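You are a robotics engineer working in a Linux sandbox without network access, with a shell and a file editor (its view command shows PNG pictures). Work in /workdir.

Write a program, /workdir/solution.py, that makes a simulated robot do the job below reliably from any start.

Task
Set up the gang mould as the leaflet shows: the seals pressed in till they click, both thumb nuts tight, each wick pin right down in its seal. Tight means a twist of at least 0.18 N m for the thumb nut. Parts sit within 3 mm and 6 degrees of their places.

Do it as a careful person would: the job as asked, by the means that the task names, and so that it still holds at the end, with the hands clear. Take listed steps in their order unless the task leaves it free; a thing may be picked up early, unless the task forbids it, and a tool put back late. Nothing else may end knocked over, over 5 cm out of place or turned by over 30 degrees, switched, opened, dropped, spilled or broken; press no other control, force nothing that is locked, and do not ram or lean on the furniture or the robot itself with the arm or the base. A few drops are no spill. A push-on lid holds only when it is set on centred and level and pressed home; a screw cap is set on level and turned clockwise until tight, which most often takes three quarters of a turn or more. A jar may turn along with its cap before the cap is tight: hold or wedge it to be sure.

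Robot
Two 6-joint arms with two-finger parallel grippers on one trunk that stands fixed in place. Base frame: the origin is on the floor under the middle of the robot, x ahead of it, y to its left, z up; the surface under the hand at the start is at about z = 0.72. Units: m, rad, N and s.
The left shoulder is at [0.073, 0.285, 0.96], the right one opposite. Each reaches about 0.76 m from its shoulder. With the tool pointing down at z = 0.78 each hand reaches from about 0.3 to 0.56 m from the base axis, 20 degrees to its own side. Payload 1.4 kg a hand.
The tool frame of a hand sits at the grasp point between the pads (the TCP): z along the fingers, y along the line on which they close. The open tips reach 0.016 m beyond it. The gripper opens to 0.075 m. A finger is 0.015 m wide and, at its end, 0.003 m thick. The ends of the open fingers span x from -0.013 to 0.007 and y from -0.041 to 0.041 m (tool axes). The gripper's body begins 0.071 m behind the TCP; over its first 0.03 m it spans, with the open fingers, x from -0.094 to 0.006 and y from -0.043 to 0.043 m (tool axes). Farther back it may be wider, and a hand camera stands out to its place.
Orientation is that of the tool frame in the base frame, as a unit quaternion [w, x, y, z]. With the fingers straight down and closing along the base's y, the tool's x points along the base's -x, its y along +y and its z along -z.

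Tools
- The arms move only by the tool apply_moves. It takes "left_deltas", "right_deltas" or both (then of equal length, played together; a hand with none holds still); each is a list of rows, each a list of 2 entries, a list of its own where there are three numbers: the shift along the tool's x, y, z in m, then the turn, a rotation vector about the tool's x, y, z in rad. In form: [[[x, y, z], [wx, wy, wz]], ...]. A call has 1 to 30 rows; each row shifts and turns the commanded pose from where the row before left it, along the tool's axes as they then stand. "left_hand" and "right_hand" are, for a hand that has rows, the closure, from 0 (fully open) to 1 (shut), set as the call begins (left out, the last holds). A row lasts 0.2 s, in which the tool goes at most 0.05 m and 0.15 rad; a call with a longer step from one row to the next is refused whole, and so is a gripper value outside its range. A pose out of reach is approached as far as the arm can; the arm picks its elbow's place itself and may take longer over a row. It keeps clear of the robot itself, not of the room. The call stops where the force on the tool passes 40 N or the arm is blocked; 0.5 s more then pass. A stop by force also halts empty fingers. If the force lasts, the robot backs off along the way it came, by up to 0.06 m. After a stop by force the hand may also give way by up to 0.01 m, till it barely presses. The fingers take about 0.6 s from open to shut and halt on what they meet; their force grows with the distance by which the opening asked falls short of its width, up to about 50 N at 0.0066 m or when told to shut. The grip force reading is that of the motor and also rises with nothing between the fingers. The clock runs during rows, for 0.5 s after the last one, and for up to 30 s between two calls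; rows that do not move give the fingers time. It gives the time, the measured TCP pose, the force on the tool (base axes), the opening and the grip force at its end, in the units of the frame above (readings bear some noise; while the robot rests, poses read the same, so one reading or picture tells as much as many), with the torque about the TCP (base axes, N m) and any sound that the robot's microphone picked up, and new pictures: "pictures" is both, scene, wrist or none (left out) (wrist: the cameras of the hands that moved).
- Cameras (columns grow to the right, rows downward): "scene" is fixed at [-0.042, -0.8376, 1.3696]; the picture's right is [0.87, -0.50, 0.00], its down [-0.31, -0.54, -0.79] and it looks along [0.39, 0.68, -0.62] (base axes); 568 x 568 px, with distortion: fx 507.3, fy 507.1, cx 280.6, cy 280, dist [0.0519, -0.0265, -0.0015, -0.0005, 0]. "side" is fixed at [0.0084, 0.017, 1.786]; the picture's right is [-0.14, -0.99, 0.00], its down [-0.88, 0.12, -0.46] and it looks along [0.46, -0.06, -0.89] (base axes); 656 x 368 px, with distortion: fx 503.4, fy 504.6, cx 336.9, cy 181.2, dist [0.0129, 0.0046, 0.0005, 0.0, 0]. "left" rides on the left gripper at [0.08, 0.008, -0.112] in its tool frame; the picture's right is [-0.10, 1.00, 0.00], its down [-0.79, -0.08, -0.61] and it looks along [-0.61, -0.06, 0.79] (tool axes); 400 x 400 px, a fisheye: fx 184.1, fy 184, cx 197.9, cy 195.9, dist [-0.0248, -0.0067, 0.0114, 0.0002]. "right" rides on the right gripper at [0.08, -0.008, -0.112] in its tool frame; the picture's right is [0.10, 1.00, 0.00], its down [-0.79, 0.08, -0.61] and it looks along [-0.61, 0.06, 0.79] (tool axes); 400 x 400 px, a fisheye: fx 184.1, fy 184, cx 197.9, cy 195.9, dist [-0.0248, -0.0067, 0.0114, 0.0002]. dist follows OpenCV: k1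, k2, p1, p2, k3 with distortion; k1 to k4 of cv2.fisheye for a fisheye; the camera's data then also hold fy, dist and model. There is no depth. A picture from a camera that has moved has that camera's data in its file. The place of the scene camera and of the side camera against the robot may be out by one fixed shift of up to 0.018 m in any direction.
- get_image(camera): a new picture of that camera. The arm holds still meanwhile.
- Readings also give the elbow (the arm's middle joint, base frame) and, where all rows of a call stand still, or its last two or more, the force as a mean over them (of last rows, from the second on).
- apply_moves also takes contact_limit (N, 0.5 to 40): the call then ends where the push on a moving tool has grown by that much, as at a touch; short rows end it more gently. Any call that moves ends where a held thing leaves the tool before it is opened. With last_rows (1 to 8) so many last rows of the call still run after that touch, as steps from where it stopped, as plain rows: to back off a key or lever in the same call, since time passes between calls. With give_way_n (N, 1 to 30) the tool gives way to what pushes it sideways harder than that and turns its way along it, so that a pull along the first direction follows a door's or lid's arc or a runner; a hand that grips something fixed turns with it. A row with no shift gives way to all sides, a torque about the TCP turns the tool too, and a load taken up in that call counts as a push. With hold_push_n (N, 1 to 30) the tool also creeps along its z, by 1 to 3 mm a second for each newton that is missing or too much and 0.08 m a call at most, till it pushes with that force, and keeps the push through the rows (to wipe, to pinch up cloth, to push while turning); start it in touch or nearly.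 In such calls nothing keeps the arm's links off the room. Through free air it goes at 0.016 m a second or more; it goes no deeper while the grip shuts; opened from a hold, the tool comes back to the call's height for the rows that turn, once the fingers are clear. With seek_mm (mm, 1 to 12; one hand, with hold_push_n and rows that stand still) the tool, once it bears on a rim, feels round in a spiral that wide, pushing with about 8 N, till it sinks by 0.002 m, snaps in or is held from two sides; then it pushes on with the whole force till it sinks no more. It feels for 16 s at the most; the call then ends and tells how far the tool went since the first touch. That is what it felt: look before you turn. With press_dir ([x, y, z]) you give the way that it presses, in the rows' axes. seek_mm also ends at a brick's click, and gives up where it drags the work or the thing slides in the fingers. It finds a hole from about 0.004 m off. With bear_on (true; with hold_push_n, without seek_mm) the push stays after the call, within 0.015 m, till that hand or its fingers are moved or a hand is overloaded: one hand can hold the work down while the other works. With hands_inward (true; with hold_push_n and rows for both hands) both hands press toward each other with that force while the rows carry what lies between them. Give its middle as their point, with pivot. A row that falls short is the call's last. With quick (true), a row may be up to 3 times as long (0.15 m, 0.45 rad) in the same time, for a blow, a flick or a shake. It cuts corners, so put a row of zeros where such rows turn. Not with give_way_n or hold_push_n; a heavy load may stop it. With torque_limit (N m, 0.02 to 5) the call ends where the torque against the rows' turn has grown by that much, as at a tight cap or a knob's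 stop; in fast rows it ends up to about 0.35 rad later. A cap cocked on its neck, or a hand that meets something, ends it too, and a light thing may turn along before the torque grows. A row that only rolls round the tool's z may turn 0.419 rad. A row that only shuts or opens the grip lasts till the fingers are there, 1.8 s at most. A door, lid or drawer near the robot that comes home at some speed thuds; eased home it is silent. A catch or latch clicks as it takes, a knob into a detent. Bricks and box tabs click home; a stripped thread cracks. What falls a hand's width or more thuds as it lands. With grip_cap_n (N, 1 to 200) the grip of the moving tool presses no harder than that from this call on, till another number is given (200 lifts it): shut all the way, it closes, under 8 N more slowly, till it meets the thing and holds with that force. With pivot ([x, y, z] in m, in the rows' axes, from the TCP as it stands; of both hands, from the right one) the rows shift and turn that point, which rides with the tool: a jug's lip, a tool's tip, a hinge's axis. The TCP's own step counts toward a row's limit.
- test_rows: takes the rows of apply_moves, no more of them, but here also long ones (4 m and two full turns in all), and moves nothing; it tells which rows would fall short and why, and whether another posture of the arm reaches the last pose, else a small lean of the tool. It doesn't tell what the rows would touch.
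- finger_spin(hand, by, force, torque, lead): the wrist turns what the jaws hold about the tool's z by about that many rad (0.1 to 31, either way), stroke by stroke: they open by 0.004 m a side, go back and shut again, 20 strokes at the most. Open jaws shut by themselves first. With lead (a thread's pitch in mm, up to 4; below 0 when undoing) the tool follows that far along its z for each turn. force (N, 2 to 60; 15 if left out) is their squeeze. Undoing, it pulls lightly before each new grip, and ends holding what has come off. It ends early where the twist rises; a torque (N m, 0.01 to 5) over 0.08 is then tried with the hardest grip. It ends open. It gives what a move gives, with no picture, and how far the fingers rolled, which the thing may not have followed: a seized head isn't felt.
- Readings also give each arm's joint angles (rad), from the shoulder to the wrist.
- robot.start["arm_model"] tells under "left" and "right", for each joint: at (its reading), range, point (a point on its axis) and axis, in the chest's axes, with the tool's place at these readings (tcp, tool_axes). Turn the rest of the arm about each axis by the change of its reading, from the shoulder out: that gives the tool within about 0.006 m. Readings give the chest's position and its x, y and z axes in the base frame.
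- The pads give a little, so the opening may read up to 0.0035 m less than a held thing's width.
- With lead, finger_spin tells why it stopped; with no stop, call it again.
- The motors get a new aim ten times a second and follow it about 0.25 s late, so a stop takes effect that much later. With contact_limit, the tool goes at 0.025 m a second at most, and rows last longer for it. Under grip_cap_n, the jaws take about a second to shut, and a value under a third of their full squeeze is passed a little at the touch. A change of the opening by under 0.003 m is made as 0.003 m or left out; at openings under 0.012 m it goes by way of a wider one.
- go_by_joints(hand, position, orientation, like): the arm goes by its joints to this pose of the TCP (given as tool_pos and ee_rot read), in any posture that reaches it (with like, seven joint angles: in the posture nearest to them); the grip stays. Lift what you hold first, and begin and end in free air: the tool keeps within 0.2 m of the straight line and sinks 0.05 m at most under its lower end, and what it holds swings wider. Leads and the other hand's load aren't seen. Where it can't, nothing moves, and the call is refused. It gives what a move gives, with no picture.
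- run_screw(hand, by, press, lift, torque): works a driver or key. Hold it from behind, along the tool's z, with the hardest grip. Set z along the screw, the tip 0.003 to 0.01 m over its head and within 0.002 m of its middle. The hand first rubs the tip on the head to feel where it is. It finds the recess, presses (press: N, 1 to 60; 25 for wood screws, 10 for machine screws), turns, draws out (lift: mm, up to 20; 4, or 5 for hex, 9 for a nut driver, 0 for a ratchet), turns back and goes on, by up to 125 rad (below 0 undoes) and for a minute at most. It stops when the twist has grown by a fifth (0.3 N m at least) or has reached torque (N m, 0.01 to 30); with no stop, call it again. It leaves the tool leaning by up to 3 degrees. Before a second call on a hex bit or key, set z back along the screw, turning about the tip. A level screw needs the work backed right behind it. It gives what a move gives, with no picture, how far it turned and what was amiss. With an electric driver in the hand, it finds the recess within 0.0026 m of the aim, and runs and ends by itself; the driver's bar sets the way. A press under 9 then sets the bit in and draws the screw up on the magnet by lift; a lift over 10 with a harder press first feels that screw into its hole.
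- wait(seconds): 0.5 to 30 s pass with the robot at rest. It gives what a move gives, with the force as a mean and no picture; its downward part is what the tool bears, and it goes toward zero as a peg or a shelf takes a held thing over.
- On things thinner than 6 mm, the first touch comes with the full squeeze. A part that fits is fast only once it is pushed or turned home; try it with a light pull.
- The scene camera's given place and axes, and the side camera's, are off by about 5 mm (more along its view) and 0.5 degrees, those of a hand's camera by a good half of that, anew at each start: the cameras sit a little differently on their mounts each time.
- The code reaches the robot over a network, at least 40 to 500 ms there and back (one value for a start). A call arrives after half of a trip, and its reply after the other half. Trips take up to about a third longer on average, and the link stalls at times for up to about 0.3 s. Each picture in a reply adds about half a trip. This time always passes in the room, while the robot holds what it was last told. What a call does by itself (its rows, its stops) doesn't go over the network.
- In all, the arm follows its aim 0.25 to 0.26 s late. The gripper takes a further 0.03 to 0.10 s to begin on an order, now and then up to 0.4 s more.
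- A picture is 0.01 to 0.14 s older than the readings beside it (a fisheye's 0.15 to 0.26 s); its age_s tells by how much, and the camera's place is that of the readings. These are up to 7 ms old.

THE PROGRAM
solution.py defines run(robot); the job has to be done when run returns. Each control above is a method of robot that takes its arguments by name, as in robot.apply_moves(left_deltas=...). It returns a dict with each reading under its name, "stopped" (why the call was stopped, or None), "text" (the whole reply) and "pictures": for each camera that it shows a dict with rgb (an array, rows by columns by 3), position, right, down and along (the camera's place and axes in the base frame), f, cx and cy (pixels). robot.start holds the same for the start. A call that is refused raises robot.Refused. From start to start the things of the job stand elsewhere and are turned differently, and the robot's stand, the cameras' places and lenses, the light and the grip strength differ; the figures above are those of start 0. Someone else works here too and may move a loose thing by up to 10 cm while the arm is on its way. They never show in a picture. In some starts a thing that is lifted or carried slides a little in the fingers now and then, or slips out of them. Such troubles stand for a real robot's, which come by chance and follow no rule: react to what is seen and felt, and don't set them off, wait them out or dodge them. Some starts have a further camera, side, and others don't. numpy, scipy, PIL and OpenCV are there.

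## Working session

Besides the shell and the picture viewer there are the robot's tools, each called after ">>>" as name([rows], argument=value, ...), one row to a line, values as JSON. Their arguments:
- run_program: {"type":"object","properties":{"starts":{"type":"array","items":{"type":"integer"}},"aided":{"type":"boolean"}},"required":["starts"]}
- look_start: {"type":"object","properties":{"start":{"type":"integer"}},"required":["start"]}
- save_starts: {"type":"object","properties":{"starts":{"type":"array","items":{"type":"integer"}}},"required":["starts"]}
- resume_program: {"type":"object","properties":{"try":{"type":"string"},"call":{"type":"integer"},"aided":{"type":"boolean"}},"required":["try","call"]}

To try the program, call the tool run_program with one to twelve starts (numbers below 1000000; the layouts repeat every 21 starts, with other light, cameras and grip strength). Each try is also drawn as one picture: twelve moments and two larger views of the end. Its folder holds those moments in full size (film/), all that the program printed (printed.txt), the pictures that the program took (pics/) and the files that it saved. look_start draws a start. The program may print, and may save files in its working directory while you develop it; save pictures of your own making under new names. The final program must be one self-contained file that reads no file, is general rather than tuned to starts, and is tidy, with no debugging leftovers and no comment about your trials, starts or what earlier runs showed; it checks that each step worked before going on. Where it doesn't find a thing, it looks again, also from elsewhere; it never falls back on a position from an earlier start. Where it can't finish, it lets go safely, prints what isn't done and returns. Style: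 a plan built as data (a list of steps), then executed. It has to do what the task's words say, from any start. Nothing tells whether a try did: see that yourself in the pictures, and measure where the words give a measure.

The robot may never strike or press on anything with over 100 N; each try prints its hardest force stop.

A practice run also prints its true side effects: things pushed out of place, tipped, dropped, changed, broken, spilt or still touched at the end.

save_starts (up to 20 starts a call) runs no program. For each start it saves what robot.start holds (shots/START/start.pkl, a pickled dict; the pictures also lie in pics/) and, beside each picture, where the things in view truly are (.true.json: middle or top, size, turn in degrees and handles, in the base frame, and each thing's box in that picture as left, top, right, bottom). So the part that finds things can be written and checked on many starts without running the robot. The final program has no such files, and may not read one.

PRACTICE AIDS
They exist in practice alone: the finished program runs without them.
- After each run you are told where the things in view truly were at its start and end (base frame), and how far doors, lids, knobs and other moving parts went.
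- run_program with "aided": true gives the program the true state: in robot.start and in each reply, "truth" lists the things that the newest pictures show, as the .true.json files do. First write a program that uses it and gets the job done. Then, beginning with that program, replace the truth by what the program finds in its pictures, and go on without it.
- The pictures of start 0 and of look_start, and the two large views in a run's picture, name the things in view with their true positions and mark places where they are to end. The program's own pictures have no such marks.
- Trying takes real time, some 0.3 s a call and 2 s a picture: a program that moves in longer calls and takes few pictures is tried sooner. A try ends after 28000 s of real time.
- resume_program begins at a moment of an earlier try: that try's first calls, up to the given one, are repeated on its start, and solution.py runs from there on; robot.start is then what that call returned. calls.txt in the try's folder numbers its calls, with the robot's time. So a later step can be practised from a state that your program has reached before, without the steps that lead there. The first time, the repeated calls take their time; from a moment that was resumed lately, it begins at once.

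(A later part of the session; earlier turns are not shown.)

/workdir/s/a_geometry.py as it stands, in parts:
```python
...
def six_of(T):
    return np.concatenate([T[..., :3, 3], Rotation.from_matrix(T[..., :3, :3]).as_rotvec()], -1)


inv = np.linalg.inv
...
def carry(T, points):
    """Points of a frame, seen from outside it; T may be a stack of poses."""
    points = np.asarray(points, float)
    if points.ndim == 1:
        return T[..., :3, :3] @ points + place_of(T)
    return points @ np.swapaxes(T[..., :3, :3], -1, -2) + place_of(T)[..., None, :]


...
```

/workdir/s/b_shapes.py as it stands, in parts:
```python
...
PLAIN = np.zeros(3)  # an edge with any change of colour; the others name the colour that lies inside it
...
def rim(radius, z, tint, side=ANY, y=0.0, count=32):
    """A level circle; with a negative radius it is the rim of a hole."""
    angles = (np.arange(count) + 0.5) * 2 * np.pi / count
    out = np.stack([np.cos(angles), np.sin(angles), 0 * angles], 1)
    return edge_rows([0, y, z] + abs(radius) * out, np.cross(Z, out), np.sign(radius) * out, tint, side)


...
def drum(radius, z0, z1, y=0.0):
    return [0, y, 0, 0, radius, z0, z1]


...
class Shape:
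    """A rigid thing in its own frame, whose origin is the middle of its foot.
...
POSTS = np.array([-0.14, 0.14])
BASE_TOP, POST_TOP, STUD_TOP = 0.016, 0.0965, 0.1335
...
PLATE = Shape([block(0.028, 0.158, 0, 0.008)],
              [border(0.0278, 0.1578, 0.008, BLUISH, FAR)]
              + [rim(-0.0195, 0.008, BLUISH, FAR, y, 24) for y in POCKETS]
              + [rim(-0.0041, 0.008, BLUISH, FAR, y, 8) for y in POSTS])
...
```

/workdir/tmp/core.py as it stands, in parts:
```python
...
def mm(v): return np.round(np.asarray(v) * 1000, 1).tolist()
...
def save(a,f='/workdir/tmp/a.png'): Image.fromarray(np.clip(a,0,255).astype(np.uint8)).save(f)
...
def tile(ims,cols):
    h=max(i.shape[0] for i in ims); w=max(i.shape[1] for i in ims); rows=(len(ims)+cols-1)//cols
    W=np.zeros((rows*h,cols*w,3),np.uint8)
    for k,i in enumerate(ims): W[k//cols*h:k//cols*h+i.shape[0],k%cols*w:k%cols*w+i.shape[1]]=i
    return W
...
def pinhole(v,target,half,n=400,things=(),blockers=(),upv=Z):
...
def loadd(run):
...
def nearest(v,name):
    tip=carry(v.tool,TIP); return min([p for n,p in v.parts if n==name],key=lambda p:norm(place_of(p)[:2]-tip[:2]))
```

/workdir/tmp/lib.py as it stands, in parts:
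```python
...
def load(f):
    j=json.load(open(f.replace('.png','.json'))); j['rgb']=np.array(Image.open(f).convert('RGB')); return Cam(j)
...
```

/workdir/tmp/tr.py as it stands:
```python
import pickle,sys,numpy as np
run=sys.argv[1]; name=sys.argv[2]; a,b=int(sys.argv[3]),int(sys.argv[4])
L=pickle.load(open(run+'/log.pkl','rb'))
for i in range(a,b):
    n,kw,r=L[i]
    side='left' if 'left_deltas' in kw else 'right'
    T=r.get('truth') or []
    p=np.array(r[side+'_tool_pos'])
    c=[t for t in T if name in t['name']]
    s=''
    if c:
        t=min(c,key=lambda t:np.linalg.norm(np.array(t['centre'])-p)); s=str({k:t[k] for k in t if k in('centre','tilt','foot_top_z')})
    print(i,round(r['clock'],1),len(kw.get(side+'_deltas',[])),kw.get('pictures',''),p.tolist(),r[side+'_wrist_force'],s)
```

```bash
cd /workdir && for s in 2 3 9 10; do echo "== $s"; grep '^move\|   at \|press' runs/018_start$s/notes.txt | awk '/^move/{printf "\n%s %s: ",$2,$3; n=0; next} /press /{printf "P%s ",$2; next} /^==/{next} /^TROUBLE/{next} {n++; if(n<24) printf "%s%s%s ",$2,$3,$4}' | cut -c1-520; echo; done
```

```text
== 2

seal right: [0.0,-0.0,0.1] [-1.6,-0.3,-4.7] P18 [-3.5,0.9,-7.0] P22 [-2.2,1.1,-8.5] 
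seal left: [1.6,-0.1,-0.2] [0.0,-1.4,-3.4] P18 [-1.2,-1.6,-4.0] P22 [0.2,-1.5,-5.7] 
seal left: [0.1,-1.1,-1.7] [1.3,0.7,-4.2] P18 [-0.2,1.1,-5.0] P22 [0.4,-0.2,-6.3] 
seal left: P124 
seal left: [0.9,-0.1,-1.0] [-0.5,-1.1,-3.9] P18 [-3.2,0.0,-4.4] P22 [-1.3,0.3,-8.1] 
tube left: [2.5,-3.0,-0.2] [1.9,-2.9,-0.8] [3.0,-3.6,0.3] [3.5,-2.6,0.5] [3.7,-3.0,0.1] [3.2,-3.1,-0.9] [1.5,-3.3,0.1] [1.6,-2.7,-0.4] [2.2,-3.0,-0.3] [1.5,-2.9,-1.2] [2.4,-5.5,0.4] [1.9,-5.0,0.3] [3.4,-0.6,-0.2] [2.5,-0.7,-0.7] [-0.3,-4.8,-0.3] [-0.5,-4.5,-0.6] [3.5,-6.1,0.1] [3.2,-5.9,-0.3] [0.2,-3.1,0.2] [0.1,-2.8,-0.3] [1.0,-3.5,0.4] [0.6,-3.7,0.1] [0.7,-7.0,0.0] 

== 3

seal left: [1.6,0.0,0.6] [0.6,-0.2,-3.4] P18 [-0.1,-1.1,-3.7] P22 [-0.3,-1.2,-5.0] 
seal left: [0.4,-1.3,-1.4] [0.3,-0.6,-2.6] P18 [-0.9,1.2,-3.9] P22 [-0.5,-0.5,-6.1] 
seal left: [-0.5,-0.8,-1.1] [-0.3,-1.4,-3.0] P18 [-1.7,-0.4,-3.2] P22 [-0.9,0.6,-4.7] P26 [-1.8,-1.2,-6.2] 
seal left: [2.0,-2.4,-1.4] [0.0,-1.8,-3.6] P18 [-0.8,-2.2,-5.1] P22 [-0.6,-2.3,-6.6] 
tube right: [1.1,1.1,-3.4] [-0.4,0.3,-10.6] [-0.0,-0.4,-1.5] 
tube left: [1.9,-1.8,-1.3] [1.7,-2.1,-2.0] [1.1,-2.5,-1.2] [0.9,-2.6,-1.7] [2.3,-2.0,-1.3] [2.3,-2.0,-1.5] [0.4,-2.5,-0.6] [-0.5,-2.2,-2.1] [2.5,-1.7,-1.0] [3.1,-0.4,-1.4] [1.7,-3.8,-0.2] [1.9,-3.5,-0.6] [4.1,-1.3,-0.5] [3.2,-1.2,-1.8] [1.4,-4.9,-1.5] [1.4,-4.4,-1.8] [3.7,-4.2,-1.1] [3.8,-3.7,-1.4] [1.5,-2.0,-0.7] [2.0,-1.7,-0.9] [2.0,-3.1,-0.8] [1.9,-2.8,-1.3] [1.5,-3.2,-1.7] 

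== 9

seal right: [2.0,0.9,-0.4] [-0.1,0.8,-3.3] P18 [-1.2,1.2,-2.8] P22 [-1.4,0.9,-7.3] 
seal left: [1.0,-0.7,0.3] [0.8,-0.8,-3.2] P18 [1.3,0.5,-4.4] P22 [0.5,-1.4,-5.9] 
seal left: [0.3,-0.5,-0.5] [0.5,-2.0,-2.4] P18 [-1.3,0.7,-4.5] P22 [-1.0,-0.6,-5.4] 
seal left: [0.7,0.3,-0.5] [0.0,0.2,-1.8] [0.6,-1.5,1.1] [0.3,-1.8,0.7] [-0.1,0.4,-0.3] [0.3,0.9,-1.4] [-0.9,-0.3,0.4] [-1.0,-0.4,-2.2] [-3.2,1.1,0.1] [-3.1,1.5,-0.4] [-1.2,-2.3,-1.3] [-1.2,-1.4,-3.0] P18 [-3.2,-1.7,-5.4] P22 [-3.7,-2.1,-7.1] 
tube right: [2.0,0.9,-1.3] [1.9,0.8,-1.2] [3.2,2.1,-0.5] [2.7,2.7,-1.1] [4.9,2.0,-1.2] [4.2,3.3,-1.3] [1.8,4.2,-1.2] [2.1,3.0,-1.5] [3.5,3.2,-1.2] [3.4,2.8,-1.5] [3.9,0.7,-1.2] [3.6,-0.1,-1.6] [4.1,3.7,-0.9] [3.8,3.7,-1.4] [0.3,0.3,-4.8] [-1.4,1.1,-10.3] [-0.5,0.4,-0.7] 
tube left: [-0.2,-0.7,-4.3] [-1.3,0.8,-10.9] [-1.3,0.3,-0.7] 
tube left: [-0.8,-0.2,-3.9] [-0.9,0.1,-9.7] [-1.0,0.5,-0.1] 
tube left: [-1.1,-0.6,-0.2] [-1.3,1.4,-6.6] [-1.5,1.1,1.5] 
plate right: [1.2,2.7,-1.8] [1.8,1.0,-1.6] [0.9,0.6,-1.6] [2.1,-0.6,-2.1] [0.4,0.7,-1.5] [-0.0,0.7,-1.7] [-2.0,-0.9,-1.3] [-0.3,0.8,-1.8] [-1.0,1.4,-1.5] [-1.9,1.1,-1.9] [-0.6,-0.8,-1.5] [-0.6,-2.2,-2.1] [-0.5,2.7,-1.1] [-1.9,2.3,-1.7] [-3.7,-1.4,-1.5] [-3.4,-2.2,-1.8] [-0.7,-1.1,-1.5] [-0.8,-1.5,-2.9] [-4.6,0.4,-1.0] [-4.5,1.0,-1.7] [-2.9,-0.9,-0.9] [-3.0,-0.4,-2.0] [-3.4,-0.0,-1.2] 

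== 10

seal right: [2.2,1.1,0.4] [-0.5,1.3,-4.8] P18 [-0.9,1.3,-5.1] P22 [0.3,0.2,-5.9] P26 [0.2,-0.5,-7.4] 
seal right: [0.6,0.4,0.3] [1.3,0.4,-3.1] P18 [1.3,1.5,-2.8] P22 [4.8,2.0,-7.6] 
seal left: [1.7,-0.1,0.2] [1.2,-0.4,-1.5] [-0.2,0.4,-1.6] [-0.6,-0.3,-2.5] P18 [1.4,-1.8,-4.1] P22 [3.6,-2.0,-7.1] 
seal left: [2.0,-0.7,1.4] [-0.3,-0.7,-1.8] [0.5,1.2,-0.7] [-0.3,-0.2,-1.9] [1.5,0.9,-2.2] [0.9,-0.4,-1.8] [1.1,-0.1,1.9] [-1.8,0.6,-2.1] [0.9,1.2,1.0] [0.7,0.7,-2.0] [3.0,-1.7,3.4] [-0.4,-1.3,-2.0] [3.0,2.0,-0.1] [3.5,2.0,-4.3] P18 [4.4,2.0,-5.4] P22 [5.6,2.5,-7.8] 
tube right: [4.2,2.7,-1.4] [4.0,2.6,-1.9] [2.9,2.2,-1.6] [2.6,2.0,-2.1] [3.8,2.3,-1.2] [3.4,2.1,-1.9] [0.8,1.4,-8.4] [0.6,0.5,-11.2] [0.4,1.1,-1.7] 
tube left: P1.5 
tube right: [4.1,2.7,0.2] [3.9,1.5,-0.9] [3.7,2.1,-0.1] [3.2,2.0,-0.9] [5.1,2.2,0.8] [4.1,2.3,-0.5] [0.1,1.6,-1.7] [-1.1,0.1,-9.8] [-0.2,-0.2,0.5] 
tube left: [3.3,-2.6,0.1] [2.0,-2.1,-1.8] [5.2,-1.1,1.8] [1.7,-2.4,-1.9] [4.2,-1.7,-0.4] [2.8,-2.6,-0.5] [2.8,-2.6,1.3] [1.4,-2.6,-1.4] [4.3,-0.5,1.4] [-0.7,1.9,-10.0] [-1.8,0.5,-1.0] 
tube left: [3.6,-1.2,1.3] [2.1,-0.6,-0.5] [4.7,-0.8,2.4] [2.6,-1.0,-0.6] [6.1,-1.1,3.5] [3.8,0.2,-1.2] [2.5,-2.0,0.6] [4.5,-0.0,-1.2] [6.3,1.3,2.1] [4.2,1.8,-0.9] [5.3,-0.5,-0.3] [2.3,0.6,-1.6] [6.7,2.1,1.4] [5.3,3.5,-0.9] [4.7,0.6,0.7] [3.6,1.0,-1.0] [9.2,0.6,3.3] [7.2,0.7,-0.4] [5.7,2.1,-0.8] [-0.0,2.6,-7.6] [0.5,2.4,-0.6] 
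plate right: [-0.4,1.7,-1.5] [1.8,1.9,-2.4] [0.5,1.1,-2.2] [-0.5,-1.7,-17.7] [-0.9,-0.6,11.2] [-0.6,-1.6,3.4] [-0.7,0.4,-1.2] 
nut right: [0.3,0.9,-4.3] [-0.9,0.2,-13.9] [-0.6,0.6,7.6] [-0.2,-1.1,7.0] 
nut right: [0.5,-2.3,-14.1] [0.5,-2.3,-22.8] [0.6,-2.2,6.5] [-0.3,-1.1,5.4] 
cap right: [1.1,-1.3,-7.0] [0.9,-1.1,-7.9] 
cap right: [1.4,-1.4,-6.4] [1.4,-1.7,-7.3] 
cap right: [2.0,-1.5,-6.4] [1.8,-2.0,-7.0] 
cap right: [4.3,-1.2,0.2] [8.2,-1.6,-0.5] [3.9,-0.9,-0.2] [3.9,-1.6,-0.6] [6.2,-0.7,-0.3] [8.2,-1.1,-0.8] [2.5,-1.4,-4.7] [2.1,-1.7,-8.4] 
pin right: P8 [-2.6,-4.2,-3.8] P12 [-0.7,-3.1,-4.7] 
pin right: P8 [-3.5,-3.5,-4.0] P12 [-1.8,-2.2,-4.5] 
pin right: P8 [-4.4,-2.2,-2.8] P12 [-2.6,-1.5,-3.7] 
pin right: P8 [-4.9,-2.5,-3.0] P12 [0.3,-1.3,-3.6] 
```

```bash
cd /workdir && awk '/set_cap/{n++} n>=3' runs/018_start10/notes.txt | grep -v 'settle' | cut -c1-130 | awk '/push_pin/{m++} m<1' | tail -52; grep '== ck' runs/018_start10/notes.txt | awk '{printf "%s:%s:%s ", $3,$5,$6}'
```

```text
   hold 49 [0.59] [0.0, -0.0, 0.1, -1.0, 4.3, 0.5] 44.5
   steer [0.2, -1.1, -2.5] [4.4, 4.3]
   look 1227 (225, 0.88, [-0.4, -0.8, 0.3])
   hold 49 [0.65] [-0.1, 0.0, 0.2, 0.1, -0.8, -0.0] 44.5
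   steer [0.6, -2.2, -0.0] [-4.5, 2.0]
   at [6.2, -0.7, -0.3] [-19.2, 1.9] [-2.4, -0.1, 1.8] 44.5
   at [8.2, -1.1, -0.8] [-14.8, -2.5] [-0.3, -0.2, 3.7] 44.5
   look 1235 (227, 0.88, [-1.0, 1.1, 0.4])
   hold 49 [0.67] [-0.1, 0.0, 0.1, 0.2, -3.2, -0.1] 44.5
   steer [7.0, -0.3, -1.5] [-5.0, 1.1]
   look 1240 (220, 0.86, [-0.5, 0.2, 0.5])
   hold 49 [0.65] [-0.1, -0.0, 0.1, -0.1, 2.3, 0.0] 44.5
   steer [1.6, -1.7, 1.1] [1.0, 2.9]
   look 1245 (215, 0.85, [-0.3, -0.0, 0.4])
   hold 49 [0.67] [-0.1, -0.0, 0.0, 0.4, -3.2, -0.2] 44.5
   steer [1.0, -0.1, 0.7] [-3.1, 0.8]
   at [2.5, -1.4, -4.7] [-0.2, 2.0] [2.1, 0.2, 0.5] 44.5
   at [2.1, -1.7, -8.4] [2.5, -3.3] [-5.6, 0.5, 1.3] 44.5
   look 1255 (217, 0.83, [-0.9, 1.6, 0.3])
  seen cap 66 0.42 [2.9, -0.4, 2.3, 59.9, 23.4, 0.0]
== ck 1255 t 2626.1 set_cap
move pin right [2.22, 45.0, 0.0, 30.04] [651.3, -310.0, 724.0] True
   look 1257 (94, 0.57, [1.0, 2.3, 1.2])
   rod -0.5 [0.33, 0.02, 0.22]
   locate pin 78 0.97 [2.4, -0.6, -1.4]
   look 1259 None
   rod 0.5 [0.33, 0.04, 0.18]
   locate pin 78 0.9 [-2.6, -2.2, -1.4]
   gripped 11.7 35.8
   look 1267 None
   hold 82 [0.98] [-0.6, 0.1, -0.7, 0.2, -0.0, -0.2] 11.7
   look 1269 (325, 0.74, [0.7, 1.5, 1.5])
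   hold 82 [0.8] [0.0, 0.1, -0.0, 1.8, -0.0, -1.8] 11.7
   rod -2.0 [0.32, 0.01, 0.05]
   look 1271 (211, 0.78, [0.9, -0.0, 0.2])
   hold 82 [0.89] [0.0, -0.1, -0.1, -0.9, 0.0, 0.8] 11.7
   locate cap 70 0.71 [0.7, 0.6, -0.8]
   look 1273 (256, 0.73, [2.3, -0.2, -0.6])
   hold 82 [0.77] [0.0, 0.0, -0.1, 0.5, 0.0, -0.5] 11.7
   steer [2.8, -7.6, -9.5] [9.7, 16.6]
   look 1278 (229, 0.73, [1.4, 0.9, -0.6])
   hold 82 [0.83] [0.0, -0.1, -0.0, 0.2, 0.0, -0.2] 11.7
   steer [0.3, 2.0, 1.0] [-4.0, -3.4]
   look 1283 (225, 0.72, [1.1, 0.5, -0.3])
   hold 82 [0.83] [0.1, 0.1, 0.0, 0.5, 0.0, -0.5] 11.7
   steer [0.7, -0.2, 0.5] [-3.8, 1.8]
   press 8 0.0 74.3 217.5 [-0.82, -0.48, 1.0]
   at [-2.6, -4.2, -3.8] [12.8, 10.1] [1.6, 1.7, 9.1] 11.7
   press 12 0.4 81.5 210.4 [-0.82, -0.48, 1.0]
   at [-0.7, -3.1, -4.7] [8.8, 8.1] [0.9, 1.1, 11.4] 11.7
   look 1291 (431, 0.8, [-0.3, 2.1, -0.3])
  seen pin 20 0.9 [0.4, -0.2, -1.3, -5.5, 10.9, 0.0]
36:63.3:survey 36:63.3:bring_out 72:145.4:press_seal 107:213.6:press_seal 147:288.8:press_seal 254:486.7:press_seal 313:599.8:stand_tube 407:774.9:stand_tube 503:957.8:stand_tube 686:1302.2:stand_tube 740:1408.3:lay_plate 976:2009.3:fasten_nut 1085:2295.7:fasten_nut 1110:2347.3:set_cap 1139:2403.0:set_cap 1172:2467.8:set_cap 1255:2626.1:set_cap 1291:2693.7:push_pin 1321:2750.3:push_pin 1352:2807.8:push_pin 1383:2864.8:push_pin 
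```

```bash
cd /workdir && grep -h 'settle' runs/018_start*/notes.txt | awk '{c[$2]++} END{for(k in c) print k,c[k]}'; python - <<'EOF'
import pickle
L=pickle.load(open('/workdir/runs/018_start10/log.pkl','rb'))
import numpy as np
for i in range(1195,1260):
    T=L[i][2].get('truth') or []
    c=[t for t in T if 'cap' in t['name'] and abs(t['centre'][1]+0.166)<0.02]
    if c and i%3==0: print(i,c[0]['centre'],c[0]['tilt'],L[i][2]['right_gripper_width'],end='; ')
EOF
```

```text
0 508
1 494
2 479
3 18
1197 [0.58, -0.17, 0.856] 1 0.0445; 1200 [0.578, -0.165, 0.854] 1 0.0445; 1203 [0.58, -0.168, 0.857] 1 0.0445; 1206 [0.576, -0.168, 0.854] 1 0.0445; 1209 [0.578, -0.168, 0.857] 1 0.0445; 1212 [0.575, -0.166, 0.86] 0 0.0445; 1215 [0.578, -0.166, 0.853] 0 0.0445; 1218 [0.581, -0.168, 0.854] 1 0.0445; 1221 [0.576, -0.167, 0.856] 1 0.0445; 1224 [0.582, -0.17, 0.855] 1 0.0445; 1227 [0.576, -0.168, 0.858] 0 0.0445; 1230 [0.577, -0.167, 0.856] 0 0.0445; 1233 [0.582, -0.165, 0.854] 1 0.0445; 1236 [0.579, -0.168, 0.854] 1 0.0445; 1239 [0.575, -0.168, 0.86] 1 0.0445; 1242 [0.58, -0.172, 0.857] 1 0.0445; 1245 [0.574, -0.166, 0.859] 0 0.0445; 1248 [0.574, -0.167, 0.854] 1 0.0445; 1251 [0.576, -0.166, 0.846] 0 0.0445; 1254 [0.577, -0.169, 0.848] 12 0.0493; 1257 [0.577, -0.169, 0.848] 12 0.0317; 
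```

```bash
cd /workdir && python tmp/tr.py runs/018_start10 cap 1249 1257; python - <<'EOF'
import pickle
L=pickle.load(open('/workdir/runs/018_start10/log.pkl','rb'))
last=None
for i in range(1255,1385):
    T=L[i][2].get('truth') or []
    c=[t for t in T if 'cap' in t['name'] and abs(t['centre'][1]+0.166)<0.02]
    if c and (c[0]['centre'],c[0]['tilt'])!=last: last=(c[0]['centre'],c[0]['tilt']); print(i,last)
EOF
awk '/push_pin/{n++} n>=3' runs/018_start10/notes.txt | grep -v 'settle' | cut -c1-130; awk '/set_cap/{n++} n>=3' runs/018_start10/notes.txt | grep move | head -1
```

```text
1249 2615.4 7  [0.5743, -0.1648, 0.8665] [10.7, 0.9, 0.8] {'centre': [0.573, -0.166, 0.856], 'tilt': 1, 'foot_top_z': [0.846, 0.866]}
1250 2617.2 5  [0.5783, -0.1678, 0.8586] [2.1, 0.2, 0.5] {'centre': [0.576, -0.166, 0.849], 'tilt': 1, 'foot_top_z': [0.839, 0.858]}
1251 2620.8 14  [0.578, -0.1682, 0.8548] [-5.6, 0.5, 1.3] {'centre': [0.576, -0.166, 0.846], 'tilt': 0, 'foot_top_z': [0.836, 0.855]}
1252 2621.8 1  [0.5786, -0.1679, 0.8558] [8.5, 1.8, 1.4] {'centre': [0.576, -0.166, 0.846], 'tilt': 1, 'foot_top_z': [0.836, 0.856]}
1253 2623.3 2  [0.5801, -0.1681, 0.8559] [-3.2, 1.0, -0.5] {'centre': [0.575, -0.166, 0.846], 'tilt': 0, 'foot_top_z': [0.836, 0.855]}
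1254 2625.1 5  [0.574, -0.1839, 0.8858] [10.5, 1.3, -0.9] {'centre': [0.577, -0.169, 0.848], 'tilt': 12, 'foot_top_z': [0.832, 0.863]}
1255 2626.1 1 wrist [0.5738, -0.1838, 0.8853] [2.0, 1.1, -0.7] {'centre': [0.577, -0.169, 0.848], 'tilt': 12, 'foot_top_z': [0.832, 0.863]}
1256 2629.5 10  [0.6321, -0.3176, 0.8982] [0.0, 0.7, -0.5] {'centre': [0.577, -0.169, 0.848], 'tilt': 12, 'foot_top_z': [0.832, 0.863]}
1255 ([0.577, -0.169, 0.848], 12)
1273 ([0.577, -0.168, 0.848], 12)
1274 ([0.576, -0.167, 0.846], 0)
1376 ([0.577, -0.166, 0.846], 0)
1378 ([0.575, -0.167, 0.845], 0)
1379 ([0.577, -0.166, 0.846], 1)
1381 ([0.576, -0.166, 0.846], 0)
== ck 1352 t 2807.8 push_pin
move pin right [1.94, 40.0, -10.0, 10.04] [653.4, -446.7, 724.0] True
   look 1354 None
   rod -4.5 [0.49, 0.03, 0.14]
   locate pin 78 0.97 [-2.2, -4.3, -0.6]
   look 1356 None
   rod -4.0 [0.44, 0.02, 0.18]
   locate pin 78 0.92 [-0.7, -0.1, 0.0]
   gripped 11.9 34.3
   look 1364 None
   hold 82 [1.0] [0.4, 0.2, 0.3, -7.3, 0.0, 6.0] 11.9
   look 1366 (169, 0.85, [0.8, 0.2, 0.8])
   hold 82 [0.8] [0.0, -0.0, -0.0, 2.4, 0.0, -2.0] 11.9
   rod -2.5 [0.32, 0.02, 0.05]
   look 1368 (387, 0.84, [-1.0, 0.4, 0.8])
   hold 82 [0.84] [0.0, -0.0, -0.0, -0.1, 0.0, 0.0] 11.9
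   locate cap 71 0.75 [0.4, -0.3, -0.5]
   look 1370 (409, 0.84, [-1.1, 0.9, 1.0])
   hold 82 [0.79] [0.0, -0.0, -0.0, -0.0, 0.0, 0.0] 11.9
   steer [3.6, -2.7, 1.1] [-13.4, 2.5]
   look 1375 (392, 0.84, [-1.3, 1.0, 1.0])
   hold 82 [0.84] [0.0, -0.0, -0.0, 1.9, 0.0, -1.6] 11.9
   steer [-0.1, 0.3, 0.2] [-0.2, 1.7]
   press 8 0.0 62.8 192.6 [-0.77, -0.18, 1.0]
   at [-4.9, -2.5, -3.0] [18.7, 5.4] [-4.6, -0.7, 8.7] 11.9
   press 12 0.4 67.9 186.3 [-0.77, -0.18, 1.0]
   at [0.3, -1.3, -3.6] [6.9, -1.9] [-6.7, -0.7, 9.3] 11.9
   look 1383 (524, 0.82, [-1.1, 0.7, -0.2])
  seen pin 23 0.74 [0.2, -0.1, -1.1, 4.1, 11.0, 0.0]
== ck 1383 t 2864.8 push_pin
real 4174 sim 2868.2 calls 1384 cpu 85
move cap right [0.87, 25.0, 40.0, 50.04] [347.1, -97.6, 720.0] True
```

```bash
cd /workdir && python tmp/tr.py runs/018_start9 plate 462 486 | cut -c1-140; cat > tmp/v1.py <<'EOF'
exec(open('/workdir/tmp/core.py').read())
D=loadd('/workdir/runs/018_start9')
ks=[k for k in D if 462<k<500]; print(ks)
STUD=Shape([drum(0.004, POST_TOP, STUD_TOP, y) for y in POSTS],[rim(.004,STUD_TOP-.001,PLAIN,y=y,count=8) for y in POSTS]+[rim(.01,POST_TOP,PLAIN,y=y,count=16) for y in POSTS],[(0.004,POST_TOP,STUD_TOP,y,PLAIN) for y in POSTS])
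ims=[]
for k in ks[1:3]:
    v=D[k]; P=nearest(v,'plate'); print(k,mm(six_of(inv(v.base)@P)))
    for y in POSTS: ims.append(pinhole(v,carry(v.base,[0,y,.125]),0.04,400,[(PLATE,P),(STUD,v.base)]))
    ims.append(v.rgb)
save(tile(ims,3))
EOF
python tmp/v1.py
```

```text
462 882.9 1  [0.4729, -0.0607, 0.8784] [0.5, 0.1, -1.6] {'centre': [0.472, -0.033, 0.867], 'tilt': 1, 'foot_top_z': [0.861, 0.872]}
463 885.1 7  [0.4735, -0.0624, 0.8733] [-1.8, -1.1, -2.8] {'centre': [0.472, -0.035, 0.861], 'tilt': 1, 'foot_top_z': [0.855, 0.867]}
464 887.3 7  [0.474, -0.0605, 0.8751] [2.1, 0.7, -2.2] {'centre': [0.473, -0.033, 0.863], 'tilt': 1, 'foot_top_z': [0.857, 0.868]}
465 888.3 1 wrist [0.4739, -0.0605, 0.8751] [1.8, 1.2, -2.7] {'centre': [0.473, -0.033, 0.863], 'tilt': 1, 'foot_top_z': [0.857, 0.868]}
466 890.4 5  [0.4746, -0.0577, 0.8677] [-6.4, -4.3, -0.7] {'centre': [0.474, -0.032, 0.857], 'tilt': 1, 'foot_top_z': [0.852, 0.861]}
467 894.1 14  [0.4751, -0.0595, 0.8679] [2.2, 1.9, 1.8] {'centre': [0.474, -0.032, 0.857], 'tilt': 1, 'foot_top_z': [0.852, 0.861]}
468 895.9 5  [0.4711, -0.0615, 0.8727] [0.5, 0.2, -2.2] {'centre': [0.47, -0.034, 0.86], 'tilt': 1, 'foot_top_z': [0.855, 0.866]}
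469 896.9 1 wrist [0.4711, -0.0615, 0.8726] [0.7, 0.9, -2.1] {'centre': [0.47, -0.034, 0.86], 'tilt': 1, 'foot_top_z': [0.855, 0.866]}
470 898.4 1  [0.4717, -0.0616, 0.8733] [-1.1, -1.2, -3.6] {'centre': [0.47, -0.034, 0.861], 'tilt': 1, 'foot_top_z': [0.856, 0.867]}
471 900.7 7  [0.4749, -0.0615, 0.8757] [8.5, 5.8, -1.1] {'centre': [0.473, -0.034, 0.863], 'tilt': 0, 'foot_top_z': [0.858, 0.868]}
472 902.9 7  [0.4721, -0.0602, 0.8748] [0.5, -0.9, -1.3] {'centre': [0.471, -0.034, 0.863], 'tilt': 1, 'foot_top_z': [0.857, 0.868]}
473 905.2 7  [0.4722, -0.0609, 0.8709] [-0.6, 0.0, -2.6] {'centre': [0.471, -0.034, 0.859], 'tilt': 1, 'foot_top_z': [0.853, 0.864]}
474 906.2 1 wrist [0.4723, -0.0609, 0.871] [-0.1, -0.2, -3.4] {'centre': [0.471, -0.034, 0.859], 'tilt': 1, 'foot_top_z': [0.853, 0.865]}
475 907.5 1  [0.4735, -0.0608, 0.8748] [-3.6, -2.7, -4.2] {'centre': [0.472, -0.033, 0.863], 'tilt': 0, 'foot_top_z': [0.858, 0.868]}
476 908.5 1 wrist [0.4736, -0.0607, 0.875] [-1.6, -1.0, -2.6] {'centre': [0.472, -0.033, 0.863], 'tilt': 0, 'foot_top_z': [0.858, 0.868]}
477 910.6 5  [0.4743, -0.0599, 0.868] [3.9, 2.3, 0.7] {'centre': [0.473, -0.033, 0.856], 'tilt': 0, 'foot_top_z': [0.852, 0.861]}
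478 914.2 14  [0.4753, -0.0611, 0.8674] [-6.2, -3.6, 2.1] {'centre': [0.474, -0.033, 0.856], 'tilt': 1, 'foot_top_z': [0.852, 0.861]}
479 916.1 5  [0.4726, -0.0621, 0.8723] [2.2, 2.0, -2.0] {'centre': [0.471, -0.035, 0.86], 'tilt': 1, 'foot_top_z': [0.854, 0.866]}
480 917.1 1 wrist [0.4725, -0.0619, 0.8722] [-0.4, -0.4, -2.9] {'centre': [0.471, -0.035, 0.86], 'tilt': 1, 'foot_top_z': [0.854, 0.866]}
481 918.4 1  [0.473, -0.0621, 0.8733] [-1.4, -1.6, -3.9] {'centre': [0.471, -0.035, 0.861], 'tilt': 1, 'foot_top_z': [0.856, 0.867]}
482 920.6 7  [0.4735, -0.0621, 0.875] [-2.7, -1.4, -3.7] {'centre': [0.472, -0.035, 0.863], 'tilt': 1, 'foot_top_z': [0.858, 0.869]}
483 922.9 7  [0.4748, -0.0597, 0.8763] [3.6, 2.0, -1.2] {'centre': [0.474, -0.033, 0.864], 'tilt': 0, 'foot_top_z': [0.859, 0.869]}
484 925.1 7  [0.4752, -0.0619, 0.8722] [2.0, -0.1, -1.9] {'centre': [0.474, -0.035, 0.86], 'tilt': 1, 'foot_top_z': [0.854, 0.866]}
485 926.1 1 wrist [0.4751, -0.0619, 0.8721] [2.2, 1.8, -1.8] {'centre': [0.474, -0.035, 0.86], 'tilt': 1, 'foot_top_z': [0.854, 0.866]}
[465, 469, 474, 476, 480, 485, 490, 498]
469 [-2.3, -1.1, 136.3, -4.8, 8.0, -3.0]
474 [-1.1, -0.5, 134.7, -3.6, 3.2, -1.6]
```

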